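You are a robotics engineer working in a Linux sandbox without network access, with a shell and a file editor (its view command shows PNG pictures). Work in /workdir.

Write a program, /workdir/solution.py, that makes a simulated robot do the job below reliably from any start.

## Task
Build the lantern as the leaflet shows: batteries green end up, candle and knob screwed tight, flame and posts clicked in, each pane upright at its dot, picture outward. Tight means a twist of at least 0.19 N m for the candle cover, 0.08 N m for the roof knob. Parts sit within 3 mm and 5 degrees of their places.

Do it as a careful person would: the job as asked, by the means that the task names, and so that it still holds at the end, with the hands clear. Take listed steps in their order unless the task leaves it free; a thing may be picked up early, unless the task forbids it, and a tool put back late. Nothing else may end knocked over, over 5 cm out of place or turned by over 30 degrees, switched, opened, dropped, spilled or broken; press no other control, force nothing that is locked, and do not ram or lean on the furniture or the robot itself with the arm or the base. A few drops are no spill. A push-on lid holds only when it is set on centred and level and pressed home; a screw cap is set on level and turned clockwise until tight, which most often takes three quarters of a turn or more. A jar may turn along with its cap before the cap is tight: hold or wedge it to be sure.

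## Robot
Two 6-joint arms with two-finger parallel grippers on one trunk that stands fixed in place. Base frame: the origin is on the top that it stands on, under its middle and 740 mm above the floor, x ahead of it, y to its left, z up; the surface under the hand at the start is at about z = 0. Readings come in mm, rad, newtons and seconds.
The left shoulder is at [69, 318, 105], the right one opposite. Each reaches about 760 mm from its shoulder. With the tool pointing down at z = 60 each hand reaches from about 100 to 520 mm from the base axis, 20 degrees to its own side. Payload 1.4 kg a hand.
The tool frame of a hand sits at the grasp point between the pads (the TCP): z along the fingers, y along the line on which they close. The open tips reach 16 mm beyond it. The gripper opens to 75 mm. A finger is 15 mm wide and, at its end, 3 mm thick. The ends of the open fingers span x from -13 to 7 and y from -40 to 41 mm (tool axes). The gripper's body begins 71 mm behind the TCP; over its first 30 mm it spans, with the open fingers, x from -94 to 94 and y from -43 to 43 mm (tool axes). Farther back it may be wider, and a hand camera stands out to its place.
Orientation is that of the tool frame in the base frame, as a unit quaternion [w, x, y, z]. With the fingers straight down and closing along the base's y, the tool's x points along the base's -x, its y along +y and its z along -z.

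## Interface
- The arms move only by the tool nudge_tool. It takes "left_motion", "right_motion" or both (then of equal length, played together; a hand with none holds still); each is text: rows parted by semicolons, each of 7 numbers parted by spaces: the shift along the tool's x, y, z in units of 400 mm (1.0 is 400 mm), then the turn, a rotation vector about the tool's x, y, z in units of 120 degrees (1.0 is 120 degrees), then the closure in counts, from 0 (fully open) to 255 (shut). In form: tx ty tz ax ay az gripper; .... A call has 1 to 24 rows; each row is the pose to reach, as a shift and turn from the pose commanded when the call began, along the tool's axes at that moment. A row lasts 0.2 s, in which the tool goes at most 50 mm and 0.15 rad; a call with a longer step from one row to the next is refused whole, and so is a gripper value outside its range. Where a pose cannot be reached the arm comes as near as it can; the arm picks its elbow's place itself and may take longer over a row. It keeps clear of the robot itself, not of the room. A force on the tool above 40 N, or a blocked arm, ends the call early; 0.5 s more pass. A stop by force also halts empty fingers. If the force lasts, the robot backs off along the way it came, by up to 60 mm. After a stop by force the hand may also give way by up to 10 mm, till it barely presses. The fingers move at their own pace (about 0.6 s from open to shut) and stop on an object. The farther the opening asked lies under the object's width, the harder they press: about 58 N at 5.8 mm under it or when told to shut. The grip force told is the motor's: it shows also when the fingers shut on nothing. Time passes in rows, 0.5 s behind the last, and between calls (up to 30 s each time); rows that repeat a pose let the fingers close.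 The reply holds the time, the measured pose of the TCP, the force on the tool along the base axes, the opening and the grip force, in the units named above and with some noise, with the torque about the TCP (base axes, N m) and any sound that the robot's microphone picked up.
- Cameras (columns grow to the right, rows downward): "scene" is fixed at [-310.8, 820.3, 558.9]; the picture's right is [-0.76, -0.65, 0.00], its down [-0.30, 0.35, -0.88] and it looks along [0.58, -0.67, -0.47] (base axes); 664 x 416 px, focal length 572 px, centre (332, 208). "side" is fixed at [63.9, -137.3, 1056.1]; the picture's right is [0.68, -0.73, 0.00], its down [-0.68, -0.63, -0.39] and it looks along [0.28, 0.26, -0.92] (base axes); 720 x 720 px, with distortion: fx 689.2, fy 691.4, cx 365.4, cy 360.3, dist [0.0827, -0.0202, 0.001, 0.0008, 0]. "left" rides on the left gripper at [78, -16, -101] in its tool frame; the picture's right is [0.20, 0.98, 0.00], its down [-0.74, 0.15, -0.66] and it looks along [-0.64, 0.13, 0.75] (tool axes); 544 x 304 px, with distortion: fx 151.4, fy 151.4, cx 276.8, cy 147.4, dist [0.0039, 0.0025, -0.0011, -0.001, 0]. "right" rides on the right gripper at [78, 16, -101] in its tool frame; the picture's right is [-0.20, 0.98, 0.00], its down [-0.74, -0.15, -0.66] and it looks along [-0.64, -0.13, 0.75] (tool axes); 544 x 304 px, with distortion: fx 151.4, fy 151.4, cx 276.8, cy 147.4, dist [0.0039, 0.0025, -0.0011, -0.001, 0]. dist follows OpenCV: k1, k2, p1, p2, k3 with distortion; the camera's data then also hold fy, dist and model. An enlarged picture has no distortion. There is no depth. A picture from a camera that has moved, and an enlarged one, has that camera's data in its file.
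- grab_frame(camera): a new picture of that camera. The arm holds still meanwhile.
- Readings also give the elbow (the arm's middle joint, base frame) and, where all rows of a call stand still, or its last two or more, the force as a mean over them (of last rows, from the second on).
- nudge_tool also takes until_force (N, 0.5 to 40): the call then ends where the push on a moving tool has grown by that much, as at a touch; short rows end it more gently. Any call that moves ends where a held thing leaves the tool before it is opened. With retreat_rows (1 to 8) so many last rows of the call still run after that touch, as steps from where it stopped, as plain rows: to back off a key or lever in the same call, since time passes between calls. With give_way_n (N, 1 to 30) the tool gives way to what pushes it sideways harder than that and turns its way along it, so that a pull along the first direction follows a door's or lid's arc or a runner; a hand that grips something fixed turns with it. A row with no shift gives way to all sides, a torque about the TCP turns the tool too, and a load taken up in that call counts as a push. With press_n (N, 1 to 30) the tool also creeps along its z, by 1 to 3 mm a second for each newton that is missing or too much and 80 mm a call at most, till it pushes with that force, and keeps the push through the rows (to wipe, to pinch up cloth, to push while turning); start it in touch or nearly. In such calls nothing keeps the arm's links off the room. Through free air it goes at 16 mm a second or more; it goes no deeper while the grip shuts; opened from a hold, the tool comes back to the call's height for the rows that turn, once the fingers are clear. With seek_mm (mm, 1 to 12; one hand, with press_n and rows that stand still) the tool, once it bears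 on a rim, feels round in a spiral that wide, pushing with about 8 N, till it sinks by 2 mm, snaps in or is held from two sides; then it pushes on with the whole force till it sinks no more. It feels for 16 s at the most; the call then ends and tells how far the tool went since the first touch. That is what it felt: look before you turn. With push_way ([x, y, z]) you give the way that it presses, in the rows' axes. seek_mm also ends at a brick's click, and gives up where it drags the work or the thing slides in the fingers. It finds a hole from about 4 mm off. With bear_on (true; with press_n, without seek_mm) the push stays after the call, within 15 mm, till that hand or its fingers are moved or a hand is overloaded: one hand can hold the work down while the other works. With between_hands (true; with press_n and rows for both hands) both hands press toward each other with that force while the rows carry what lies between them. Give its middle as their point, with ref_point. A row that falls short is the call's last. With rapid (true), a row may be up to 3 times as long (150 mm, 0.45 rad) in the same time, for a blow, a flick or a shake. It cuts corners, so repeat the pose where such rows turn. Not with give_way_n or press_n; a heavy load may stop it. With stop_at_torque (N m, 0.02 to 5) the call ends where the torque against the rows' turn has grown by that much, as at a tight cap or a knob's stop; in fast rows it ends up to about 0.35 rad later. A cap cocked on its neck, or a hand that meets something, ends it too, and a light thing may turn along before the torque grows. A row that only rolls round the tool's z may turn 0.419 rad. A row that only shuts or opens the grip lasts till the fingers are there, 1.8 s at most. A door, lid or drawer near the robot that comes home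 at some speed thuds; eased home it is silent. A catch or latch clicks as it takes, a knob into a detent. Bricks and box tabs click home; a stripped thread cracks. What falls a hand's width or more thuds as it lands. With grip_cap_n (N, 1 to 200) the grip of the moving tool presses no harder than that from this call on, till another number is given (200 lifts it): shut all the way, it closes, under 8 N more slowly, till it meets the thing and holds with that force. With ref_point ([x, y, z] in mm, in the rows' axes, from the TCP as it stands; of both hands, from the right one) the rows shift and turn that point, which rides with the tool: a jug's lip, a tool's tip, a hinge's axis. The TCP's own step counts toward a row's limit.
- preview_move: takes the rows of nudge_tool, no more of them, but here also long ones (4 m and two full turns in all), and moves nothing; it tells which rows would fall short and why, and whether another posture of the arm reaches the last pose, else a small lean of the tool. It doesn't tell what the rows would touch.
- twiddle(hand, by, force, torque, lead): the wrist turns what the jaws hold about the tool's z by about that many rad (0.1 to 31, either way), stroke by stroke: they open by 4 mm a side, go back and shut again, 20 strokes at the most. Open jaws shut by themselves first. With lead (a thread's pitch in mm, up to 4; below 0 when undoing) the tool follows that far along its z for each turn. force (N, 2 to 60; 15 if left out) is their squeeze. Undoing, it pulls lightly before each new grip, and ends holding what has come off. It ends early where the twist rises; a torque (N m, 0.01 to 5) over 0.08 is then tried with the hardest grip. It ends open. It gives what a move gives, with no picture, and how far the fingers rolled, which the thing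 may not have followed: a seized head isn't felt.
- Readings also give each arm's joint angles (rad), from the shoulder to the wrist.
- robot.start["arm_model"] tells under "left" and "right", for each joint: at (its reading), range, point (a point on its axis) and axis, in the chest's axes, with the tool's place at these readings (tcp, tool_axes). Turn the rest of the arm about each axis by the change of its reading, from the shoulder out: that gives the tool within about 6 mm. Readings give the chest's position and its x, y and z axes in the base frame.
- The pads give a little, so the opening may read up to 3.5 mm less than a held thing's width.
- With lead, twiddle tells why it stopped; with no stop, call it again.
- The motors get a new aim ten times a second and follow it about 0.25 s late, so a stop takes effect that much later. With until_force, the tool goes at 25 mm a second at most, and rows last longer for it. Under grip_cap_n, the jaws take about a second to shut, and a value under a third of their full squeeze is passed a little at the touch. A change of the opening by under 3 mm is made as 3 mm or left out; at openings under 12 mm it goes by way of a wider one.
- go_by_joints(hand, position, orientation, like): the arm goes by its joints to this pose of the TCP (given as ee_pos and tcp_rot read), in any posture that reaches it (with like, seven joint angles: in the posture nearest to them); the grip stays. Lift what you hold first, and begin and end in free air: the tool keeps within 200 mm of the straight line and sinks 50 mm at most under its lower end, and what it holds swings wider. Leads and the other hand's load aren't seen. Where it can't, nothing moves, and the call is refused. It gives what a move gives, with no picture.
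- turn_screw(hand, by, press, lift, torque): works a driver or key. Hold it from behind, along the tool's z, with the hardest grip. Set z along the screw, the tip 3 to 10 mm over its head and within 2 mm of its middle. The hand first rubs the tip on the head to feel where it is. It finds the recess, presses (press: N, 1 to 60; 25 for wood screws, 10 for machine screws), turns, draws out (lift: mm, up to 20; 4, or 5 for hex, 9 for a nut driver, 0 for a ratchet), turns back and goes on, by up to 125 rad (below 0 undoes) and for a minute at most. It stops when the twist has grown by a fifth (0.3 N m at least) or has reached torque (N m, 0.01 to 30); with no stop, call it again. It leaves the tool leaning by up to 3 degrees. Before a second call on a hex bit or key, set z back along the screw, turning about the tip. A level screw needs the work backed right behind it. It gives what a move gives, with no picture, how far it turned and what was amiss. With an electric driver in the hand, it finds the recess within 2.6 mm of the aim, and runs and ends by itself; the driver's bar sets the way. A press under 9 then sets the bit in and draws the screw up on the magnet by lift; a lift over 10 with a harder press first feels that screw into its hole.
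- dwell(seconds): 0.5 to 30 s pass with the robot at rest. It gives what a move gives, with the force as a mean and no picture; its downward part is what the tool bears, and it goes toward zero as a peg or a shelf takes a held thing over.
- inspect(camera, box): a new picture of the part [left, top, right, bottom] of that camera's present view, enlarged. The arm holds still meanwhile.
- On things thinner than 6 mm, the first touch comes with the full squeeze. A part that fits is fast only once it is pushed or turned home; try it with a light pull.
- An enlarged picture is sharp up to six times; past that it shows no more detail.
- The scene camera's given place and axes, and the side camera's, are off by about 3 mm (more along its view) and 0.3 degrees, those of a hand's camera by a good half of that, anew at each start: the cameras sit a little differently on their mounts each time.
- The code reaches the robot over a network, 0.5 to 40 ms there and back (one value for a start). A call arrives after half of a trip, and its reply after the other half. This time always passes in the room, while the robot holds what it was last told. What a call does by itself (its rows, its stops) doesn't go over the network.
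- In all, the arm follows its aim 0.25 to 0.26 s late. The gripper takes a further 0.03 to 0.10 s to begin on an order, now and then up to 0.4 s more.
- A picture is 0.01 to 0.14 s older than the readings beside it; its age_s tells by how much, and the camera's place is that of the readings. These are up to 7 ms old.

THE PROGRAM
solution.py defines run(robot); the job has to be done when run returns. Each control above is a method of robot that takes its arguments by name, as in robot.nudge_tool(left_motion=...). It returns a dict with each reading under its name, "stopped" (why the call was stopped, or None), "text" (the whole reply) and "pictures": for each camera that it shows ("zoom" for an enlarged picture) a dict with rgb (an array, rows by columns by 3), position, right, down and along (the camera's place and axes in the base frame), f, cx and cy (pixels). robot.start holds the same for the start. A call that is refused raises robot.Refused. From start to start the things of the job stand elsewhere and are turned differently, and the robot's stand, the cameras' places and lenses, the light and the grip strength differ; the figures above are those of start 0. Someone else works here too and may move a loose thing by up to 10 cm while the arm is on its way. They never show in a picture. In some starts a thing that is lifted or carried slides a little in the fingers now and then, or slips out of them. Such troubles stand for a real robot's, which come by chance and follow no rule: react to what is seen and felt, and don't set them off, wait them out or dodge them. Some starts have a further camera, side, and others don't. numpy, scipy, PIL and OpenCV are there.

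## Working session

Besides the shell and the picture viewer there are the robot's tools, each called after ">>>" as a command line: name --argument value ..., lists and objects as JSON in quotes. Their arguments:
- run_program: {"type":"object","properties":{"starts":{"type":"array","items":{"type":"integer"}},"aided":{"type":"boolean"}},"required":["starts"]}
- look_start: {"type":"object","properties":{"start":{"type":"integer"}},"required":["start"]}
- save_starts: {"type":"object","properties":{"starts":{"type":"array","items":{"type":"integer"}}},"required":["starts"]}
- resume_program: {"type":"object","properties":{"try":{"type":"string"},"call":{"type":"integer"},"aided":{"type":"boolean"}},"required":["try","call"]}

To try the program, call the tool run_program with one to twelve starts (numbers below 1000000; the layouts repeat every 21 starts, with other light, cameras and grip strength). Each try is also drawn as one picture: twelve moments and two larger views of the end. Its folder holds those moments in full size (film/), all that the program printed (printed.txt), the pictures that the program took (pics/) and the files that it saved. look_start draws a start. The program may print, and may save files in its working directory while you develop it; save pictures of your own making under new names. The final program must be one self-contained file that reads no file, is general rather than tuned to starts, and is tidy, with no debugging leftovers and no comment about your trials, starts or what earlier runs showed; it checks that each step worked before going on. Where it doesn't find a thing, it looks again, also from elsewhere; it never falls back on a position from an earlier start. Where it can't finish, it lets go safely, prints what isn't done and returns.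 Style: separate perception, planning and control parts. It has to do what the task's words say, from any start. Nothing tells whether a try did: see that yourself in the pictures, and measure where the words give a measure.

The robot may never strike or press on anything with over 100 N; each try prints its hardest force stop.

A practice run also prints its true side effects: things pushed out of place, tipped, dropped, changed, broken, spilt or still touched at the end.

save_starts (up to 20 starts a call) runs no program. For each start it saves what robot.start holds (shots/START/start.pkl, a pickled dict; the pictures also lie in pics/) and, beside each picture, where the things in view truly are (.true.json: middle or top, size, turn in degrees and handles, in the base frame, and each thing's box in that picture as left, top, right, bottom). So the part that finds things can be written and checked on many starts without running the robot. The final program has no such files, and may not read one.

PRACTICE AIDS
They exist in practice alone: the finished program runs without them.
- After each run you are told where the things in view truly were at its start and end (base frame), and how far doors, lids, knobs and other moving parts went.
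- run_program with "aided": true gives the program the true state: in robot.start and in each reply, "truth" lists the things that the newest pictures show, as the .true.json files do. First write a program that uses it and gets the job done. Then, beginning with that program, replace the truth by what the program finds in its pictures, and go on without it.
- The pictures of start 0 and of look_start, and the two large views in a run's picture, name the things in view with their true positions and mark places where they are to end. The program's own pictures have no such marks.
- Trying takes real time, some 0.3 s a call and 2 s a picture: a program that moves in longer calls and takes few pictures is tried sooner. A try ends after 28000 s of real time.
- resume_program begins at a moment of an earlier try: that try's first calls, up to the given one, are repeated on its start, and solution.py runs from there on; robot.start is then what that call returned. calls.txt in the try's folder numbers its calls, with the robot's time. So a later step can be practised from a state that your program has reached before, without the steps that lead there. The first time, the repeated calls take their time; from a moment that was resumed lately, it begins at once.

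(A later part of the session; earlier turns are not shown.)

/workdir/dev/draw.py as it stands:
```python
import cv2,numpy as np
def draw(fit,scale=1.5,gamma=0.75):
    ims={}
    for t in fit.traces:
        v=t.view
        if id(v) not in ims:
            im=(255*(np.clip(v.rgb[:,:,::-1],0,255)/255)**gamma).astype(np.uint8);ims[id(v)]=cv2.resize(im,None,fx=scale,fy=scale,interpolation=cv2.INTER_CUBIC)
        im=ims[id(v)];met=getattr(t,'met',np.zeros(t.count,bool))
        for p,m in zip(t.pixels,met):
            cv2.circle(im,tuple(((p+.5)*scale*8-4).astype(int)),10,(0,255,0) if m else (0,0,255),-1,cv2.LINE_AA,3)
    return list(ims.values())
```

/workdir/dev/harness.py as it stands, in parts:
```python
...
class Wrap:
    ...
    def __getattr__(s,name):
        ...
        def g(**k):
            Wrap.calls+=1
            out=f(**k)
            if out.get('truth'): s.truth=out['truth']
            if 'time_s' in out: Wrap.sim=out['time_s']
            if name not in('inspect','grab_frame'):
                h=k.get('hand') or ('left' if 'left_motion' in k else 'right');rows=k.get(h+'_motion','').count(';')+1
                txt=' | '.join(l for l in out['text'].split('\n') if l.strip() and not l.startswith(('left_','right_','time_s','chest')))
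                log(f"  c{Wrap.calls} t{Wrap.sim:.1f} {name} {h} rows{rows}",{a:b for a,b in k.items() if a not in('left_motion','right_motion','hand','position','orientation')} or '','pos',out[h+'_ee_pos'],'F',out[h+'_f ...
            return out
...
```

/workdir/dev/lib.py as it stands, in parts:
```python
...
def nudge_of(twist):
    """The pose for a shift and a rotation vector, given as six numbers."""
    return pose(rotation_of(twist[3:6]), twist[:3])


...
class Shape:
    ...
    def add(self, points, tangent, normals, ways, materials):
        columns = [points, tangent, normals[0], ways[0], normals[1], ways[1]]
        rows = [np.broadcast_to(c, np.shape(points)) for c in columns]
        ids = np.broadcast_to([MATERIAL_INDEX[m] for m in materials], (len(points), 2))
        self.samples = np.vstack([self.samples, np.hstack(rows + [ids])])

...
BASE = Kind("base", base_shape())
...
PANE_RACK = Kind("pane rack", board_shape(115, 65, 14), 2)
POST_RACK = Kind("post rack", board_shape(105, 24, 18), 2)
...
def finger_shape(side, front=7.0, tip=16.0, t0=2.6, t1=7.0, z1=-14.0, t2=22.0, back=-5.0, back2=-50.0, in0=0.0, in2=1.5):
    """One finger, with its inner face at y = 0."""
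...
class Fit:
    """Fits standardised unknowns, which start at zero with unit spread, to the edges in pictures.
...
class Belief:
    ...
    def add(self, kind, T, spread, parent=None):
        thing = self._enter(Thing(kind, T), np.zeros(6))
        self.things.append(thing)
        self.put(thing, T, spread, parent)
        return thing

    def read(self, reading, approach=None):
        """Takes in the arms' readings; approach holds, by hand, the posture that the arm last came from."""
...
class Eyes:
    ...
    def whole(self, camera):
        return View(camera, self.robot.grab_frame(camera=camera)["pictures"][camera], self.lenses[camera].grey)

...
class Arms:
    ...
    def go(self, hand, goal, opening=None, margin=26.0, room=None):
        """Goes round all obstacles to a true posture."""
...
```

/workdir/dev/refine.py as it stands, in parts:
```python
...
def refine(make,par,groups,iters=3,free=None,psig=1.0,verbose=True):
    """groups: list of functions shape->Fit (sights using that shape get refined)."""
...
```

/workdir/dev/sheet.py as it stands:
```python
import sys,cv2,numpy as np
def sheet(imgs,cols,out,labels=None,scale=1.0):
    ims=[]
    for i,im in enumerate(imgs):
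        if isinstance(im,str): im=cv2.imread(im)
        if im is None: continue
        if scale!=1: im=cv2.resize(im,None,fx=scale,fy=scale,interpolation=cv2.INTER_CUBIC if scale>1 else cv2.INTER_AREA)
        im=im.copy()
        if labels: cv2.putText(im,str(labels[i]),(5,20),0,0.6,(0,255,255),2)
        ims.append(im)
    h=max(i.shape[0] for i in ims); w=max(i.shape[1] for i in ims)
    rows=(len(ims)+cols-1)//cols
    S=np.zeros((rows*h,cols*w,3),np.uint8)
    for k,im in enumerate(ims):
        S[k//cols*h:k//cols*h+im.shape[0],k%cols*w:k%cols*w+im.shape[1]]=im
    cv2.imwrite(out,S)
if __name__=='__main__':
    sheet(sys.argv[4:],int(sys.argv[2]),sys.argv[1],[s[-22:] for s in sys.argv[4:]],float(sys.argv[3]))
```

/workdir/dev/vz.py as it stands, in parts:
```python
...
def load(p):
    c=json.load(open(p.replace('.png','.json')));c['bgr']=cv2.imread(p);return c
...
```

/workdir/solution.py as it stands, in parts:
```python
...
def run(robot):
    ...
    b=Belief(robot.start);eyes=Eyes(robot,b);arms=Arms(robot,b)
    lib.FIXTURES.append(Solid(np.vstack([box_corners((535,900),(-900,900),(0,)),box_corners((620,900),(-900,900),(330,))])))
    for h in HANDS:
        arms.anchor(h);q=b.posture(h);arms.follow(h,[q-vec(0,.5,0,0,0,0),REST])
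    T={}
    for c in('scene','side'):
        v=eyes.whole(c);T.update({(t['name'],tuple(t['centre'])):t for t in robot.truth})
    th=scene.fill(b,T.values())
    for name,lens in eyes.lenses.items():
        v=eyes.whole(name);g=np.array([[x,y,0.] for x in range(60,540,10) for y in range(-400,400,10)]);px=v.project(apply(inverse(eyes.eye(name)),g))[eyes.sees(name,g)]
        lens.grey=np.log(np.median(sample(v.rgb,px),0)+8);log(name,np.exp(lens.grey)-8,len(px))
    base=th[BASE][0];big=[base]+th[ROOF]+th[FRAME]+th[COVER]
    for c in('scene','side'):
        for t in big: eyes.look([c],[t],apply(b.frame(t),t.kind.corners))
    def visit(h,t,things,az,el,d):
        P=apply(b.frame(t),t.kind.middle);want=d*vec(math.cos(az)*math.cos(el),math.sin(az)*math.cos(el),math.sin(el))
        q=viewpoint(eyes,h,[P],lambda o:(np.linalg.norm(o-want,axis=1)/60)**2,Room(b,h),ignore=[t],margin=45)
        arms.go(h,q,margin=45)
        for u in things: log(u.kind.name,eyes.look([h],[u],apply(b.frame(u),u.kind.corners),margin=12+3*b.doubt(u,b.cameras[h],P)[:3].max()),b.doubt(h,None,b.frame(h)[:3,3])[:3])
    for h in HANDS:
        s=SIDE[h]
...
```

>>> run_program --starts '[5]' --aided true

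```text
start 5: the program ran to its end; ended at 208 s after 115 calls; force stops 0; side effects: none; picture: runs/009_start5/film.png
truly, at the start (base frame, mm): lantern base middle [306.0, 183.0, 19.0], turned -90.0 degrees; battery middle [123.0, 88.0, 25.0], turned -28.0 degrees; battery middle [297.0, 284.0, 25.0], turned -24.0 degrees; battery middle [314.0, -6.0, 25.0], turned -148.0 degrees; giraffe pane middle [274.0, 392.0, 60.0], turned -94.0 degrees; fish pane middle [366.0, 506.0, 60.0], turned -94.0 degrees; flower pane middle [287.0, 512.0, 60.0], turned -94.0 degrees; butterfly pane middle [358.0, 386.0, 60.0], turned -94.0 degrees; top frame middle [451.0, -71.0, 22.0], turned -77.0 degrees; lantern roof middle [480.0, 102.0, 35.0], turned -87.0 degrees; candle cover middle [432.0, 238.0, 31.0], turned -58.0 degrees; flame tip middle [166.0, 190.0, 6.0], turned 84.0 degrees; lantern post middle [507.0, 517.0, 71.0], turned -100.0 degrees; lantern post middle [498.0, 465.0, 71.0], turned -100.0 degrees; lantern post middle [489.0, 414.0, 71.0], turned -100.0 degrees; lantern post middle [480.0, 363.0, 71.0], turned -100.0 degrees
truly, at the end (base frame, mm): lantern base middle [306.0, 183.0, 19.0], turned -90.0 degrees; battery middle [123.0, 88.0, 25.0], turned -28.0 degrees; battery middle [297.0, 284.0, 25.0], turned -24.0 degrees; battery middle [314.0, -6.0, 25.0], turned -148.0 degrees; giraffe pane middle [274.0, 392.0, 60.0], turned -94.0 degrees; fish pane middle [366.0, 506.0, 60.0], turned -94.0 degrees; flower pane middle [287.0, 512.0, 60.0], turned -94.0 degrees; butterfly pane middle [358.0, 386.0, 60.0], turned -94.0 degrees; top frame middle [451.0, -71.0, 22.0], turned -77.0 degrees; lantern roof middle [480.0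, 102.0, 35.0], turned -87.0 degrees; candle cover middle [432.0, 238.0, 31.0], turned -58.0 degrees; flame tip middle [166.0, 190.0, 6.0], turned 84.0 degrees; lantern post middle [507.0, 517.0, 71.0], turned -100.0 degrees; lantern post middle [498.0, 465.0, 71.0], turned -100.0 degrees; lantern post middle [489.0, 414.0, 71.0], turned -100.0 degrees; lantern post middle [480.0, 363.0, 71.0], turned -100.0 degrees
  return _methods._mean(a, axis=axis, dtype=dtype,
  ret = um.true_divide(
done 207.9
```

```bash
cd /workdir/runs/009_start5; head -c 5000 log.txt | cut -c1-260; echo ...; grep -A8 "joint" log.txt | grep -v "^  [cv]" | tail -18; ls dbg | wc -l; head -5 calls.txt
```

```text
  c1 t0.8 go_by_joints left rows1  pos [187.7, 627.0, 115.0] F [-0.1, 0.7, -0.6] M [-0.01, -0.02, 0.0] w 75.0 0.1  
  c2 t4.5 nudge_tool left rows15  pos [258.0, 298.8, 322.3] F [-1.3, -1.8, 3.1] M [-0.03, 0.06, 0.06] w 75.0 0.0  left joints allow a turn about the tool's z of: [2.443, -2.269]
  c3 t5.2 go_by_joints right rows1  pos [397.3, -296.7, 119.0] F [-0.2, 0.4, -0.2] M [0.02, 0.0, -0.03] w 75.0 0.2  
  c4 t8.0 nudge_tool right rows11  pos [258.1, -300.5, 321.4] F [0.5, 1.6, -1.0] M [0.02, -0.02, -0.08] w 75.0 0.0  right joints allow a turn about the tool's z of: [2.443, -2.269]
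scene [126.   117.57 106.07] 1314
right [nan nan nan] 0
left [nan nan nan] 0
side [108.66  98.64  81.95] 1796
  v0011_001 scene f2556 base:0.06 n [126] chi 0.2
  v0012_002 scene f3300 top frame:1.00 n [71] chi 3.6
  v0013_003 scene f3419 candle cover:0.74 n [35] chi 0.7
  v0014_004 side f4747 base:0.98 n [245] chi 0.2
  v0015_005 side f4631 roof:0.69 n [95] chi 1.7
  v0016_006 side f4705 top frame:0.96 n [135] chi 2.4
  v0017_007 side f5777 candle cover:0.99 n [99] chi 0.6
  c18 t12.4 nudge_tool left rows16  pos [240.1, 249.9, 192.7] F [1.6, -0.4, 0.6] M [-0.05, 0.03, 0.04] w 75.0 0.1  left joints allow a turn about the tool's z of: [1.047, -3.665]
  v0019_008 left f245  n [0] chi nan
base {} [12.75 15.06 16.61]
  v0020_009 left f461  n [0, 0] chi nan
  c21 t14.3 nudge_tool left rows6  pos [351.7, 222.4, 230.6] F [-1.1, 1.2, -2.5] M [0.01, 0.0, 0.05] w 75.0 0.1  left joints allow a turn about the tool's z of: [0.175, -4.014]
  v0022_010 left f207  n [0] chi nan
base {} [15.4  17.63 21.48]
  v0023_011 left f461  n [0, 0] chi nan
  c24 t19.1 nudge_tool left rows20  pos [312.0, 199.7, 175.9] F [0.5, -0.9, -0.2] M [0.06, -0.01, 0.0] w 75.0 0.1  left joints allow a turn about the tool's z of: [2.618, -1.745]
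  v0025_012 left f164  n [0] chi nan
base {} [15.77 14.98 19.43]
  v0026_013 left f461  n [0, 0] chi nan
  c27 t23.4 nudge_tool left rows18  pos [308.0, 364.4, 204.3] F [0.1, 0.8, 0.9] M [-0.03, 0.03, -0.01] w 75.0 0.0  left joints allow a turn about the tool's z of: [0.873, -3.316]
  v0028_014 left f242  n [0] chi nan
base {} [11.86 15.26 24.69]
  v0029_015 left f461  n [0, 0] chi nan
  c30 t29.0 nudge_tool left rows24  pos [519.8, 559.5, 241.5] F [0.1, 0.4, 2.1] M [-0.02, -0.01, -0.01] w 75.0 0.0  left joints allow a turn about the tool's z of: [3.665, -0.524]
  c31 t30.8 nudge_tool left rows6  pos [512.7, 621.8, 187.9] F [-1.8, -2.4, -0.1] M [0.04, 0.01, 0.01] w 75.0 0.1  left joints allow a turn about the tool's z of: [3.84, -0.175]
  v0032_016 left f154  n [0] chi nan
post {} [17.24 23.48 32.26]
  c33 t34.0 nudge_tool left rows13  pos [447.9, 529.4, 238.4] F [0.2, 1.8, -1.1] M [-0.02, -0.03, 0.01] w 75.0 0.1  left joints allow a turn about the tool's z of: [2.269, -1.92]
  v0034_017 left f183  n [0] chi nan
post {} [14.61 21.57 26.56]
  c35 t38.6 nudge_tool left rows19  pos [514.8, 632.7, 249.2] F [-0.2, 0.4, -2.0] M [0.01, -0.04, -0.05] w 75.0 0.0  left joints allow a turn about the tool's z of: [0.524, -3.491]
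  v0036_018 left f169  n [0] chi nan
post {} [18.16 24.24 36.17]
  c37 t44.1 nudge_tool left rows24  pos [216.4, 543.6, 160.5] F [0.8, 0.8, -0.2] M [0.03, 0.0, -0.03] w 75.0 0.1  left joints allow a turn about the tool's z of: [2.967, -1.396]
  c38 t46.8 nudge_tool left rows11  pos [160.6, 497.5, 89.5] F [0.9, 0.3, -0.4] M [0.03, 0.0, -0.02] w 75.0 0.1  left joints allow a turn about the tool's z of: [4.014, -0.349]
giraffe pane {} [12.81 16.62 17.54]
  c39 t52.3 nudge_tool left rows24  pos [200.1, 469.0, 303.7] F [2.0, -0.6, -3.5] M [0.02, -0.03, 0.08] w 75.0 0.2  left joints allow a turn about the tool's z of: [1.222, -3.316]
  c40 t54.8 nudge_tool left rows10  pos [206.0, 461.7, 164.5] F [2.9, -3.3, -2.4] M [0.04, 0.01, 0.06] w 75.0 0.1  left joints allow a turn about the tool's z of: [0.873, -3.665]
  v0041_019 left f201  n [0] chi nan
giraffe pane {} [12.62 15.43 20.25]
  c42 t60.4 nudge_tool left rows24  pos [211.7, 539.9, 156.2] F [-0.6, -1.6, -0.4] M [0.0, 0.02, -0.04] w 75.0 0.0  left joints allow a turn about the tool's z of: [3.84, -0.524]
  c43 t61.4 nudge_tool left rows2  pos [209.4, 551.0, 141.0] F [1.0, 0.6, 0.8] M [-0.01, 0.02, 0.03] w 75.0 0.0  left joints allow a turn about the tool's z of: [3.84, -0.349]
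  v0044_020 left f192  n [0] chi nan
giraffe pane {} [15.75 17.7  18.97]
  c45 t66.9 nudge_tool left rows24  pos [348.0, 421.3, 228.1] F [-0.6, 0.2, -1.0] M [-0.02, 0.05, 0.02] w 75.0 0.0  left joints allow a turn about the tool's z of: [2.094, -2.094]
  c46 t71.0 nudge_tool left rows18  pos [457.7, 178.5, 155.5] F [-1.7, 2.4, -0.4] M [0.03, 0.02, -0.01] w 75.0 0.0  left joints allow a turn about the tool's z of: [0.524, -3.665]
  v0047_021 left f155  n [0] chi nan
roof {} [14.41 21.68 27.05]
  c48 t74.7 nudge_tool left rows15  pos [370.2, 122.8, 92.6] F [-0.9, 1.4, 0.4] M [0.02, -0.07, 0.01] w 75.0 0.0  left joints allow a turn about the tool's z of: [2.269, -1.92]
  v0049_022 left f171  n [0] c
...
candle cover {} [23.86 19.19 36.05]
candle cover {} [24.77 19.15 37.46]
candle cover {} [25.08 19.46 35.73]
battery {} [18.4  13.39 24.53]
battery {} [22.57 15.51 27.37]
battery {} [20.49 12.52 21.73]
flame {} [24.17 13.12 32.93]
flame {} [23.48 15.12 33.1 ]
flame {} [20.92 13.4  23.36]
roof {} [19.86 21.11 29.99]
roof {} [21.96 20.02 35.77]
roof {} [17.52 22.85 34.57]
right joint [[0. 0. 0. 0. 0. 0.]
 [0. 0. 0. 0. 0. 0.]
 [0. 0. 0. 0. 0. 0.]
 [0. 0. 0. 0. 0. 0.]
 [0. 0. 0. 0. 0. 0.]
 [0. 0. 0. 0. 0. 0.]] foot [0. 0. 0. 0. 0. 0.] cam [0. 0. 0. 0. 0. 0.]
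52
1 0.8 s go_by_joints
2 4.5 s nudge_tool
3 5.2 s go_by_joints
4 8.0 s nudge_tool
5 8.0 s grab_frame
```

```bash
cd /workdir; python3 - <<'E'
s=open('solution.py').read()
s=s.replace('''    for name,lens in eyes.lenses.items():
        v=eyes.whole(name)''','''    def grey(name):
        lens=eyes.lenses[name];v=eyes.whole(name)''').replace("    base=th[BASE][0];","    grey('scene');grey('side');done=set()\n    base=th[BASE][0];")
s=s.replace("        arms.go(h,q,margin=45)\n","        arms.go(h,q,margin=45)\n        if h not in done: grey(h);done.add(h)\n")
open('solution.py','w').write(s)
s=open('dev/harness.py').read()
s=s.replace("not l.startswith(('left_','right_','time_s','chest'))","not l.startswith(('left_','right_','time_s','chest','left joints','right joints'))")
open('dev/harness.py','w').write(s)
E
python3 dev/sheet.py view/a.png 3 0.7 runs/009_start5/dbg/001[1-7]*
```

```text
(no output)
```

>>> run_program --starts '[5,2]' --aided true

```text
start 5: the program ran to its end; ended at 195 s after 111 calls; force stops 0; side effects: none; picture: runs/010_start5/film.png
truly, at the start (base frame, mm): lantern base middle [306.0, 183.0, 19.0], turned -90.0 degrees; battery middle [123.0, 88.0, 25.0], turned -28.0 degrees; battery middle [297.0, 284.0, 25.0], turned -24.0 degrees; battery middle [314.0, -6.0, 25.0], turned -148.0 degrees; giraffe pane middle [274.0, 392.0, 60.0], turned -94.0 degrees; fish pane middle [366.0, 506.0, 60.0], turned -94.0 degrees; flower pane middle [287.0, 512.0, 60.0], turned -94.0 degrees; butterfly pane middle [358.0, 386.0, 60.0], turned -94.0 degrees; top frame middle [451.0, -71.0, 22.0], turned -77.0 degrees; lantern roof middle [480.0, 102.0, 35.0], turned -87.0 degrees; candle cover middle [432.0, 238.0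, 31.0], turned -58.0 degrees; flame tip middle [166.0, 190.0, 6.0], turned 84.0 degrees; lantern post middle [507.0, 517.0, 71.0], turned -100.0 degrees; lantern post middle [498.0, 465.0, 71.0], turned -100.0 degrees; lantern post middle [489.0, 414.0, 71.0], turned -100.0 degrees; lantern post middle [480.0, 363.0, 71.0], turned -100.0 degrees
truly, at the end (base frame, mm): lantern base middle [306.0, 183.0, 19.0], turned -90.0 degrees; battery middle [123.0, 88.0, 25.0], turned -28.0 degrees; battery middle [297.0, 284.0, 25.0], turned -24.0 degrees; battery middle [314.0, -6.0, 25.0], turned -148.0 degrees; giraffe pane middle [274.0, 392.0, 60.0], turned -94.0 degrees; fish pane middle [366.0, 506.0, 60.0], turned -94.0 degrees; flower pane middle [287.0, 512.0, 60.0], turned -94.0 degrees; butterfly pane middle [358.0, 386.0, 60.0], turned -94.0 degrees; top frame middle [451.0, -71.0, 22.0], turned -77.0 degrees; lantern roof middle [480.0, 102.0, 35.0], turned -87.0 degrees; candle cover middle [432.0, 238.0, 31.0], turned -58.0 degrees; flame tip middle [166.0, 190.0, 6.0], turned 84.0 degrees; lantern post middle [507.0, 517.0, 71.0], turned -100.0 degrees; lantern post middle [498.0, 465.0, 71.0], turned -100.0 degrees; lantern post middle [489.0, 414.0, 71.0], turned -100.0 degrees; lantern post middle [480.0, 363.0, 71.0], turned -100.0 degrees
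done 195.2

start 2: the program ran to its end; ended at 171 s after 108 calls; force stops 0; side effects: none; picture: runs/010_start2/film.png
truly, at the start (base frame, mm): lantern base middle [264.0, 161.0, 19.0], turned 75.0 degrees; battery middle [425.0, 266.0, 25.0], turned -45.0 degrees; battery middle [446.0, 232.0, 25.0], turned -4.0 degrees; battery middle [374.0, -64.0, 25.0], turned -23.0 degrees; giraffe pane middle [283.0, 362.0, 60.0], turned -95.0 degrees; fish pane middle [378.0, 474.0, 60.0], turned -95.0 degrees; flower pane middle [298.0, 481.0, 60.0], turned -95.0 degrees; butterfly pane middle [367.0, 355.0, 60.0], turned -95.0 degrees; top frame middle [474.0, -175.0, 22.0], turned -97.0 degrees; lantern roof middle [458.0, 53.0, 35.0], turned -83.0 degrees; candle cover middle [143.0, -62.0, 31.0], turned 121.0 degrees; flame tip middle [348.0, -234.0, 6.0], turned 99.0 degrees; lantern post middle [492.0, 478.0, 71.0], turned -102.0 degrees; lantern post middle [481.0, 428.0, 71.0], turned -102.0 degrees; lantern post middle [470.0, 377.0, 71.0], turned -102.0 degrees; lantern post middle [460.0, 326.0, 71.0], turned -102.0 degrees
truly, at the end (base frame, mm): lantern base middle [264.0, 161.0, 19.0], turned 75.0 degrees; battery middle [425.0, 266.0, 25.0], turned -45.0 degrees; battery middle [446.0, 232.0, 25.0], turned -4.0 degrees; battery middle [374.0, -64.0, 25.0], turned -23.0 degrees; giraffe pane middle [283.0, 362.0, 60.0], turned -95.0 degrees; fish pane middle [378.0, 474.0, 60.0], turned -95.0 degrees; flower pane middle [298.0, 481.0, 60.0], turned -95.0 degrees; butterfly pane middle [367.0, 355.0, 60.0], turned -95.0 degrees; top frame middle [474.0, -175.0, 22.0], turned -97.0 degrees; lantern roof middle [458.0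, 53.0, 35.0], turned -83.0 degrees; candle cover middle [143.0, -62.0, 31.0], turned 121.0 degrees; lantern post middle [492.0, 478.0, 71.0], turned -102.0 degrees; lantern post middle [481.0, 428.0, 71.0], turned -102.0 degrees; lantern post middle [470.0, 377.0, 71.0], turned -102.0 degrees; lantern post middle [460.0, 326.0, 71.0], turned -102.0 degrees; roof knob middle [305.0, -140.0, 12.0], turned -70.0 degrees
done 171.2
```

View /workdir/view/a.png

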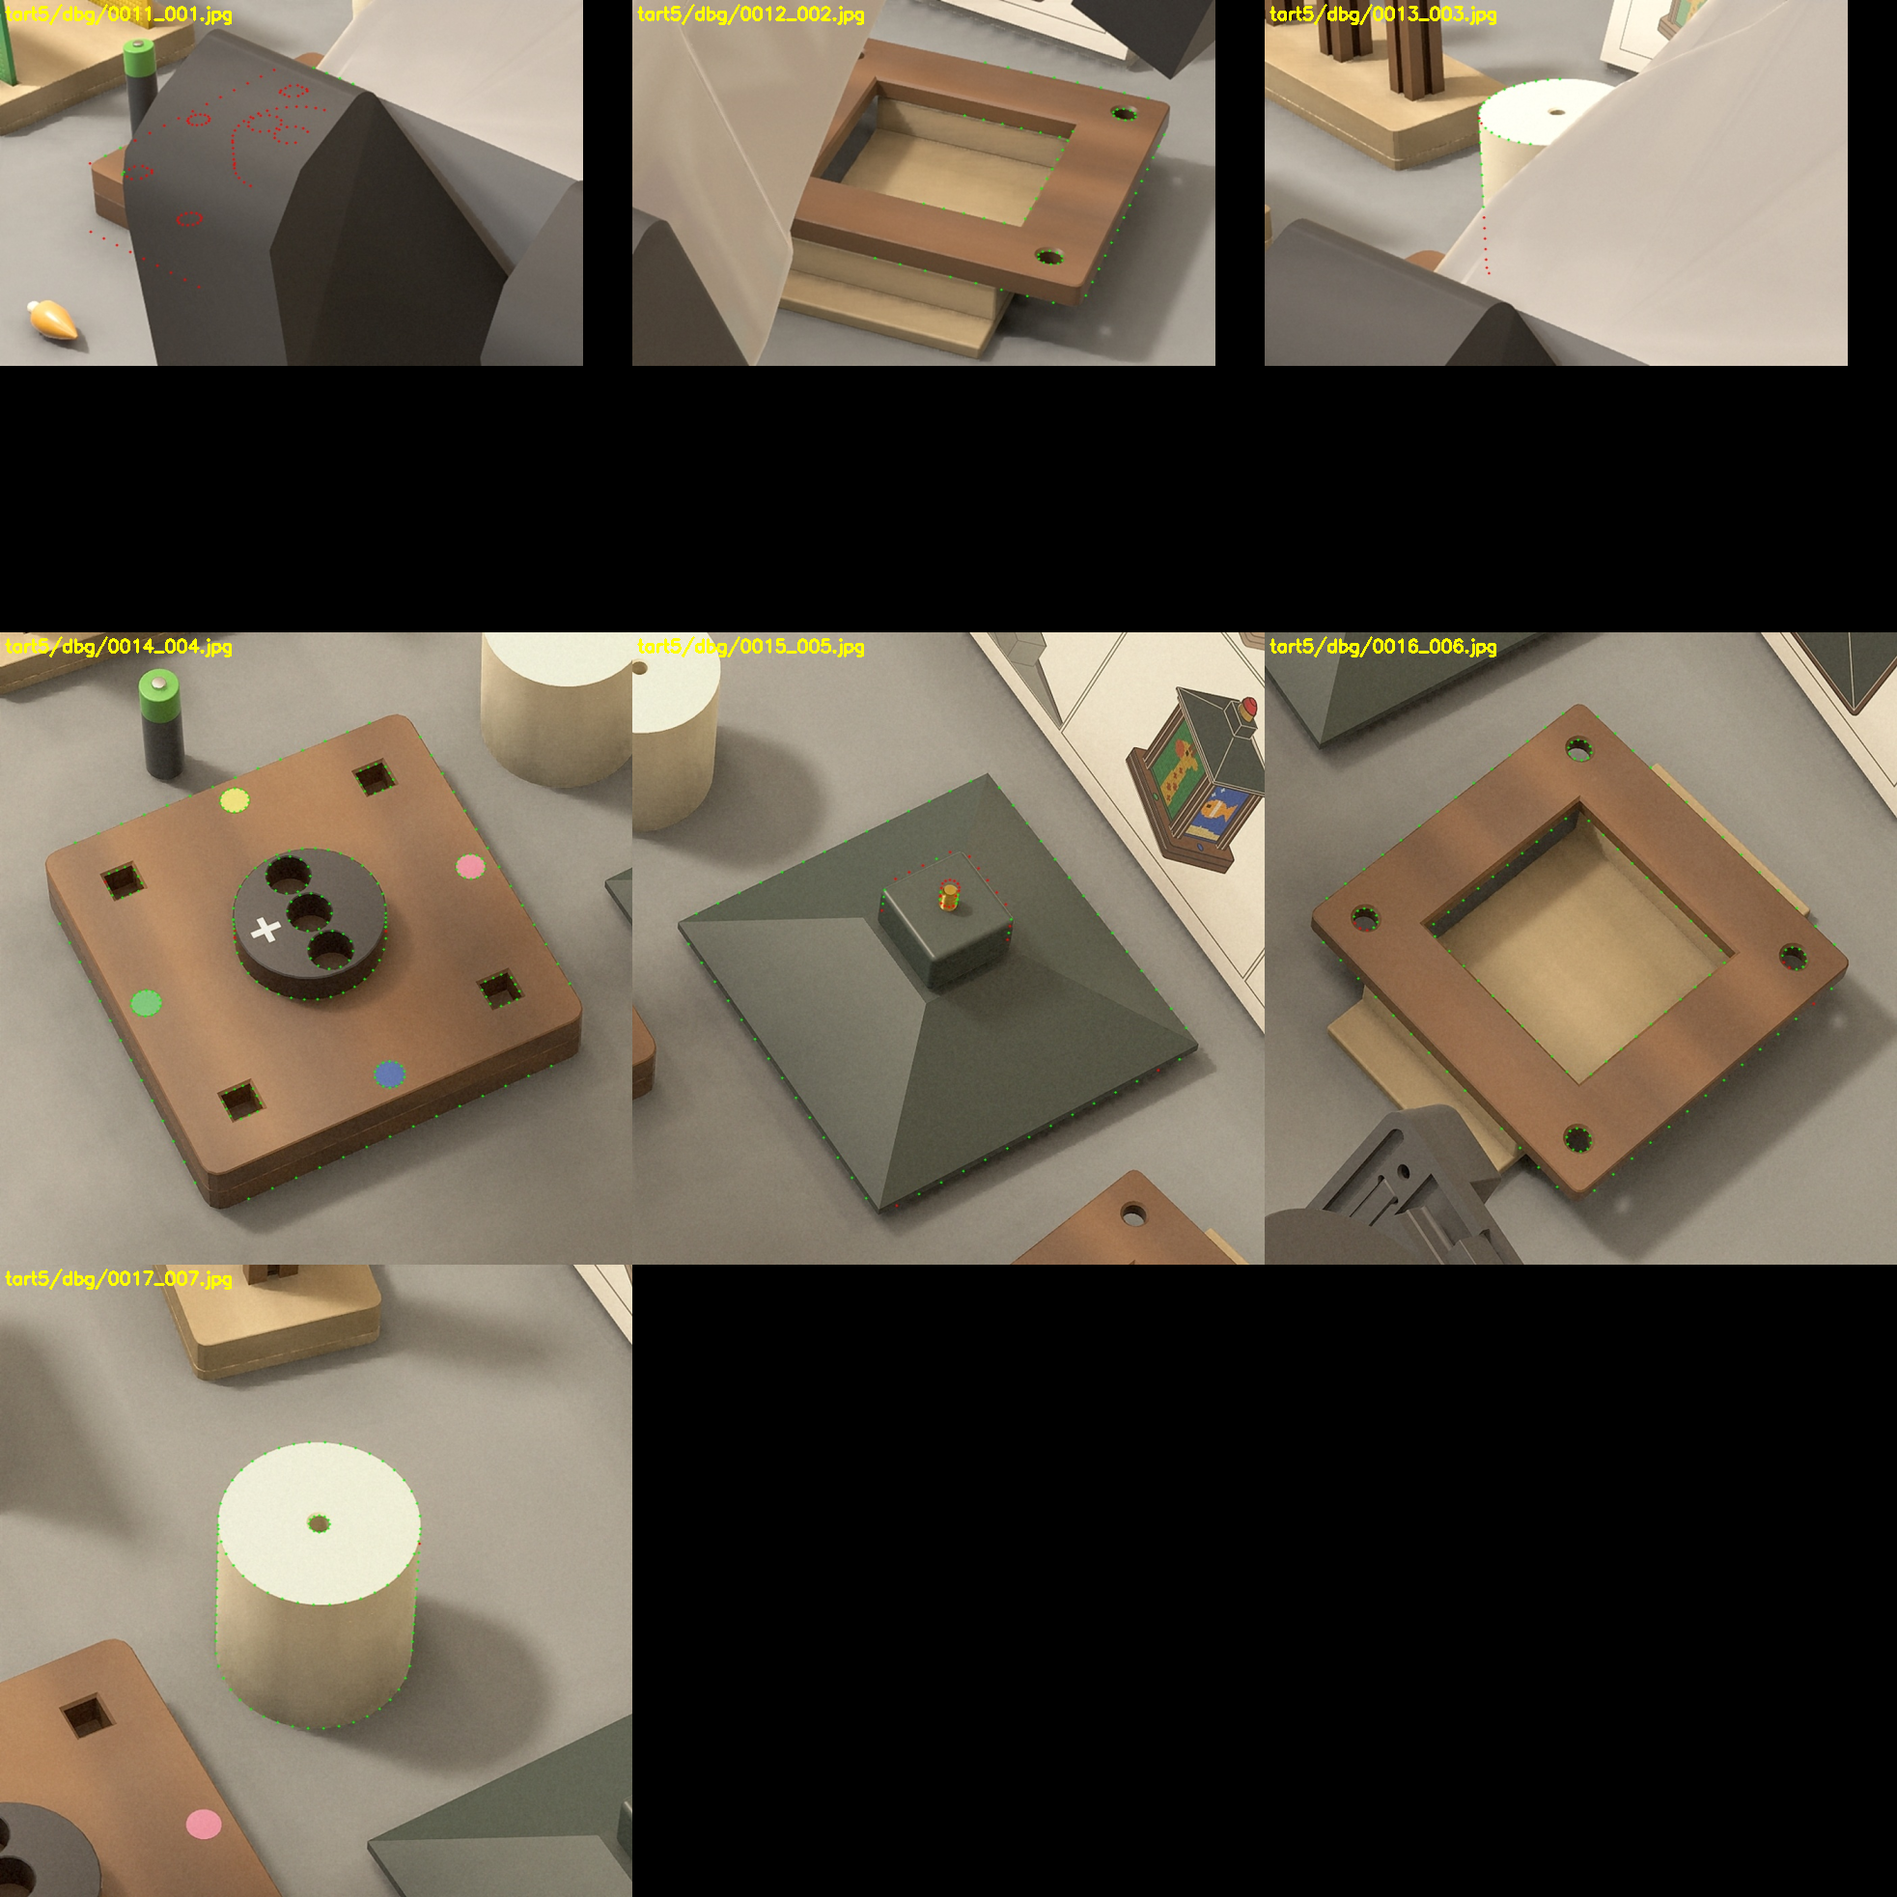

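```bash
cd /workdir/runs; grep -v "^  c" 010_start2/log.txt | grep -v "^[a-z ]* {" | cut -c1-120; grep "^[a-z ]* {" 010_start2/log.txt | sed 's/{.*}//' | tr '\n' ';'; grep -A6 "t joint" 010_start5/log.txt | cut -c1-150
```

```text
scene [113.78 100.73  88.86] 2503
side [104.97  96.63  85.34] 2013
  v0009_001 scene f2853 base:0.96 n [239] chi 1.0
  v0010_002 scene f3048 roof:0.57 n [103] chi 6.0
  v0011_003 scene f3419 top frame:0.98 n [135] chi 6.4
  v0012_004 scene f3396 candle cover:0.96 n [100] chi 3.3
  v0013_005 side f3794 base:0.97 n [246] chi 0.4
  v0014_006 side f3428 roof:0.48 n [96] chi 4.5
  v0015_007 side f3439 top frame:0.90 n [101] chi 11.9
  v0016_008 side f4514 candle cover:1.00 n [97] chi 2.8
left [108.83 101.09  90.11] 1303
  v0019_009 left f179 base:0.94 n [245] chi 2.5
  v0020_010 left f464 finger:0.92 finger:0.96 n [26, 27] chi 0.6
  v0022_011 left f282 base:0.98 n [244] chi 3.7
  v0023_012 left f456 finger:0.88 finger:0.86 n [26, 28] chi 0.2
  v0025_013 left f258 base:0.92 n [207] chi 26.4
  v0026_014 left f458 finger:0.88 finger:1.00 n [26, 27] chi 0.1
  v0028_015 left f507 base:0.98 n [214] chi 20.4
  v0029_016 left f458 finger:0.92 finger:1.00 n [26, 27] chi 0.1
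  v0031_017 left f296 post:0.90 n [61] chi 2.4
  v0033_018 left f366 post:0.93 n [60] chi 6.3
  v0035_019 left f365 post:0.90 n [61] chi 2.0
  v0038_020 left f435 giraffe pane:0.82 n [50] chi 9.2
  v0041_021 left f369 giraffe pane:0.81 n [52] chi 7.2
  v0043_022 left f444 giraffe pane:0.96 n [45] chi 7.8
  v0045_023 left f285 roof:0.67 n [87] chi 1.2
  v0047_024 left f282 roof:0.77 n [96] chi 4.1
  v0049_025 left f259 roof:0.70 n [64] chi 3.9
  v0052_026 left f869 post rack:0.83 n [12] chi 2.3
  v0054_027 left f377 post rack:0.50 n [16] chi 2.1
  v0056_028 left f800  n [7] chi 0.5
  v0058_029 left f341 pane rack:0.73 n [11] chi 0.7
  v0060_030 left f456 pane rack:0.87 n [38] chi 2.6
  v0062_031 left f524 pane rack:0.79 n [14] chi 0.5
left joint [[-11.54  -6.42 -20.1  -43.18 -30.82 -17.61]
 [  0.    -1.42  -2.33   0.82  -0.51   0.  ]
 [  0.     2.19   0.16   0.78  -1.84  -0.58]
 [ -1.08   0.4    0.74   0.29   0.15   0.8 ]
 [  0.67  -0.31  -0.72  -0.26  -1.19   0.29]
 [  0.1   -0.05  -0.11  -0.1   -0.07   0.03]] foot [-12.34  -0.93  -1.4   -0.01  -0.01  -0.  ] cam [-0.7   0.65  1.15  0
right [117.75 107.26  93.76] 1501
  v0066_032 right f211 base:0.95 n [238] chi 1.2
  v0067_033 right f466 finger:0.96 finger:0.96 n [28, 26] chi 0.2
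  v0069_034 right f448 base:0.95 n [204] chi 1.3
  v0070_035 right f471 finger:0.89 finger:0.77 n [28, 26] chi 0.1
  v0072_036 right f173 base:0.99 n [203] chi 0.7
  v0073_037 right f471 finger:0.93 finger:0.85 n [28, 26] chi 0.1
  v0075_038 right f383 base:0.95 n [216] chi 1.2
  v0076_039 right f471 finger:0.93 finger:0.85 n [28, 26] chi 0.1
  v0078_040 right f520 top frame:0.97 n [102] chi 1.6
  v0080_041 right f530 top frame:0.99 n [130] chi 1.4
  v0082_042 right f515 top frame:0.95 n [121] chi 0.7
  v0084_043 right f453 candle cover:0.99 n [97] chi 2.3
  v0086_044 right f413 candle cover:0.99 n [97] chi 0.2
  v0088_045 right f383 candle cover:0.97 n [98] chi 0.6
  v0090_046 right f641 battery:0.88 n [59] chi 0.1
  v0092_047 right f632 battery:0.89 n [61] chi 0.5
  v0095_048 right f826 battery:0.97 n [61] chi 0.5
  v0097_049 right f664 flame:0.79 n [47] chi 0.1
  v0099_050 right f833 flame:0.85 n [48] chi 1.7
  v0101_051 right f547 flame:0.92 n [36] chi 0.3
  v0103_052 right f323 roof:0.70 n [86] chi 3.5
  v0105_053 right f415 roof:0.67 n [87] chi 2.9
  v0107_054 right f201 roof:0.87 n [86] chi 2.8
right joint [[-10.09   5.43  -3.69   6.23 -38.   -43.66]
 [  0.    -0.51  -0.7   -8.05  -9.02   0.  ]
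 [  0.     0.19   0.03  -0.18  -2.54  -0.38]
 [ -1.12  -0.1   -0.17  -0.3    0.05  -0.33]
 [  2.13   1.42  -0.45  -0.16  -0.47  -1.38]
 [  0.34   0.06  -0.11  -0.02  -0.05  -0.15]] foot [ 2.86 -1.48 -1.23 -0.   -0.02 -0.  ] cam [ 0.13  0.13 -0.77  0.   -0
base  [2.82 2.89 2.34];base  [1.39 1.28 0.96];base  [1.   1.14 0.74];base  [0.86 0.78 0.63];post  [2.06 1.95 2.14];post  [1.55 1.31 0.92];post  [1.83 1.82 1.46];giraffe pane  [1.27 1.41 1.44];giraffe pane  [1.06 1.1  0.7 ];giraffe pane  [1.2  1.37 0.92];roof  [0.59 0.6  0.71];roof  [0.77 0.57 0.63];roof  [0.53 0.96 0.72];post rack  [1.72 1.4  2.59];post rack  [1.16 1.59 1.04];post rack  [1.53 1.99 2.41];pane rack  [1.41 1.18 1.48];pane rack  [0.98 1.02 0.6 ];pane rack  [1.39 1.49 1.7 ];base  [2.72 2.55 2.73];base  [1.09 0.98 1.28];base  [0.78 0.82 0.64];base  [0.67 0.76 0.73];top frame  [0.71 0.73 0.61];top frame  [0.67 0.52 0.52];top frame  [0.67 0.59 0.78];candle cover  [0.62 0.66 0.63];candle cover  [0.65 0.73 0.55];candle cover  [0.52 0.77 0.5 ];battery  [1.28 1.   1.13];battery  [1.3  0.76 0.88];battery  [0.67 0.93 0.91];flame  [0.76 1.   1.03];flame  [0.78 0.53 0.77];flame  [0.61 1.18 1.03];roof  [0.55 0.56 0.55];roof  [0.68 0.44 0.52];roof  [0.6  1.04 0.54];left joint [[ 0.62  6.82 -7.94 -6.67 -8.68  0.11]
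 [ 0.   -0.93 -0.21 -2.12 -6.67  0.  ]
 [ 0.   -0.99  0.06  0.05 -1.73 -0.1 ]
 [-1.68 -0.04 -0.01 -0.24 -0.96 -0.61]
 [-0.27  2.39  1.73 -1.62 -0.2   0.23]
 [-0.06  0.27  0.19 -0.11 -0.01 -0.07]] foot [-3.73 -1.43 -1.12  0.   -0.01  0.  ] cam [-0.62  0.75  1.43  0.   -0.   -0.  ]
  c62 t97.0 nudge_tool left rows13  pos [259.2, 298.7, 319.2] F [-1.1, 1.8, 0.8] M [-0.02, 0.02, -0.05] w 75.0 0.1  
--
right joint [[-14.6   -7.71  -7.1   57.91 -41.09 -39.78]
 [  0.    -0.66  -0.38  -8.08  -5.71   0.  ]
 [  0.     0.06   0.06  -0.51  -1.21  -0.36]
 [ -2.69  -0.19  -0.01   0.39  -1.04  -0.18]
 [  0.29   1.07  -1.59   0.12   0.17  -0.79]
 [  0.06  -0.02  -0.27   0.02   0.04  -0.09]] foot [11.39 -1.4  -3.28 -0.01 -0.   -0.  ] cam [-3.09  0.08 -0.96  0.   -0.    0.  ]
  c111 t195.2 nudge_tool right rows15  pos [274.6, -301.0, 328.8] F [-0.3, 0.3, -1.8] M [-0.04, -0.05, 0.02] w 75.0 0.1  
```

```bash
cd /workdir; cat > dev/shapes.py <<'E'
import sys,glob,pickle,inspect
from lib import *
import lib
from refine import refine
from draw import draw
from sheet import sheet
def views(name,pat='/workdir/runs/*/views/*.pkl',least=.3,limit=60):
    out=[]
    for p in sorted(glob.glob(pat)):
        v,L=pickle.load(open(p,'rb'))
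        for k,(n,T,s,c,sc) in enumerate(L):
            if name in n and s>=least and c>=8 and np.isfinite(T).all():
                v.rgb=v.rgb.astype(np.float32);out.append((v,T,sc,k,p))
    return out[::max(1,len(out)//limit)]
def tune(name,make,fixed=(),pat='/workdir/runs/*/views/*.pkl',sg=(1,1,1,.01,.01,.01),show=6,iters=5,start={},psig=2,pick=None,least=.3):
    par={k:p.default for k,p in inspect.signature(make).parameters.items() if p.default is not inspect._empty};par.update(start)
    V=[x for x in views(name,pat,least) if pick is None or pick(x)];sg=np.array(sg)
    groups=[(lambda S,v=v,T=T,sc=sc:Fit([(v,S)],lambda x:[T@nudge_of(x*sg)],lambda x:[sc],6)) for v,T,sc,k,p in V]
    print(name,len(V));par,fits=refine(make,par,groups,iters,free=[n for n in par if n not in fixed],psig=psig)
    idx=np.argsort([-f.traces[0].scale.mean() if f.traces[0].count else 0 for f in fits])
    return par,[cv2.resize(draw(fits[i],1.2)[0],None,fx=min(1,544/fits[i].traces[0].view.width),fy=min(1,544/fits[i].traces[0].view.width)) for i in idx if fits[i].traces[0].view.camera!='side'][:show]
E
cd dev; cat > t3.py <<'E'
from shapes import *
ims=[]
ims+=tune('battery',battery_shape,('z0',),show=1)[1]
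ims+=tune('cover',cover_shape,('z0',),show=0)[1]
ims+=tune('flame',flame_shape,('z0',),show=2)[1]
ims+=tune('post',post_shape,('peg','hp'),show=3,pick=lambda x:x[1] is not None and 'rack' not in pickle.load(open(x[4],'rb'))[1][x[3]][0])[1]
ims+=tune('frame',frame_shape,('z0',),show=0)[1]
ims+=tune('roof',roof_shape,('hp',),show=3,start=dict(hb=14,hb2=14,ha=18),sg=(1,1,.3,.005,.005,.01))[1]
ims+=tune('finger',lambda front=7.0, tip=16.0, t0=2.6, t1=7.0, z1=-14.0, t2=22.0, back=-5.0, back2=-50.0, in0=0.0, in2=1.5:finger_shape(1,front,tip,t0,t1,z1,t2,back,back2,in0,in2),('front','tip','in0','in2'),pick=lambda x:x[3]==1,sg=(.1,.1,.1,.001,.001,.001),show=1)[1]
ims+=[draw(Fit([(v,k.shape)],lambda x:[T@nudge_of(x*1e-3)],lambda x:[sc],6),1.2)[0] for k in(PANE_RACK,POST_RACK) for v,T,sc,_,p in views(k.name)[:1]]
sheet(ims,3,'/workdir/view/a.png')
E
python3 t3.py
```

```text
battery 6
rms 0.87 sup 0.88 r=7.00(0.04) re=6.89(0.14) zg=36.18(0.33) z1=49.50(0.44)
rms 0.60 sup 0.92 r=7.00(0.04) re=6.89(0.13) zg=36.25(0.32) z1=49.52(0.41)
cover 12
rms 0.42 sup 0.93 r=28.98(0.04) z1=62.05(0.16) mouth=3.70(2.00)
rms 0.42 sup 0.94 r=28.98(0.04) z1=62.07(0.16) mouth=3.70(2.00)
flame 6
rms 1.37 sup 0.85 rp=2.61(0.09) r0=1.85(0.35) rs=3.38(0.24) zs=6.07(0.24) r1=6.15(0.14) z1=9.49(0.37) r2=6.34(0.12) z2=17.58(0.62) r3=3.78(0.46) z3=25.94(1.23) r4=0.25(0.84) z4=33.98(1.83)
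rms 1.05 sup 0.84 rp=2.57(0.09) r0=1.74(0.34) rs=2.59(0.27) zs=5.72(0.24) r1=6.11(0.14) z1=9.34(0.35) r2=6.32(0.12) z2=17.48(0.62) r3=3.76(0.49) z3=25.79(1.35) r4=0.31(0.80) z4=34.00(1.84)
post 6
rms 0.91 sup 0.81 h=7.99(0.04) top=110.03(0.51) rt=3.37(0.13) zt=115.42(0.65) rc=1.89(0.50) zc=117.37(0.64)
rms 0.84 sup 0.85 h=8.01(0.04) top=108.40(0.51) rt=3.43(0.13) zt=113.99(0.61) rc=2.15(0.58) zc=115.50(0.67)
frame 12
rms 0.70 sup 0.88 h=60.78(0.07) z1=8.08(0.22) o=35.15(0.05) r=3.95(0.04) c=0.78(0.14)
rms 0.56 sup 0.88 h=60.70(0.07) z1=8.13(0.22) o=35.22(0.05) r=4.08(0.04) c=0.76(0.14)
roof 16
rms 1.35 sup 0.64 h=65.90(0.09) z0=5.82(0.30) z1=9.33(0.26) ha=17.34(1.62) za=43.09(1.19) hb=14.46(0.11) hb2=14.47(0.10) zb=61.46(0.19) r=2.71(0.06) zs=69.11(0.22)
rms 0.91 sup 0.79 h=66.02(0.09) z0=6.85(0.28) z1=9.02(0.24) ha=16.56(1.67) za=41.83(1.12) hb=16.41(0.09) hb2=16.41(0.08) zb=59.32(0.18) r=2.50(0.06) zs=68.03(0.20)
finger 16
rms 1.12 sup 0.78 t0=2.29(0.11) t1=7.31(0.17) z1=-13.00(0.55) t2=20.81(0.23) back=-4.63(0.47) back2=-50.39(1.69)
rms 0.61 sup 0.85 t0=2.20(0.12) t1=7.36(0.22) z1=-12.98(0.72) t2=20.83(0.20) back=-4.52(0.47) back2=-50.31(1.79)
```

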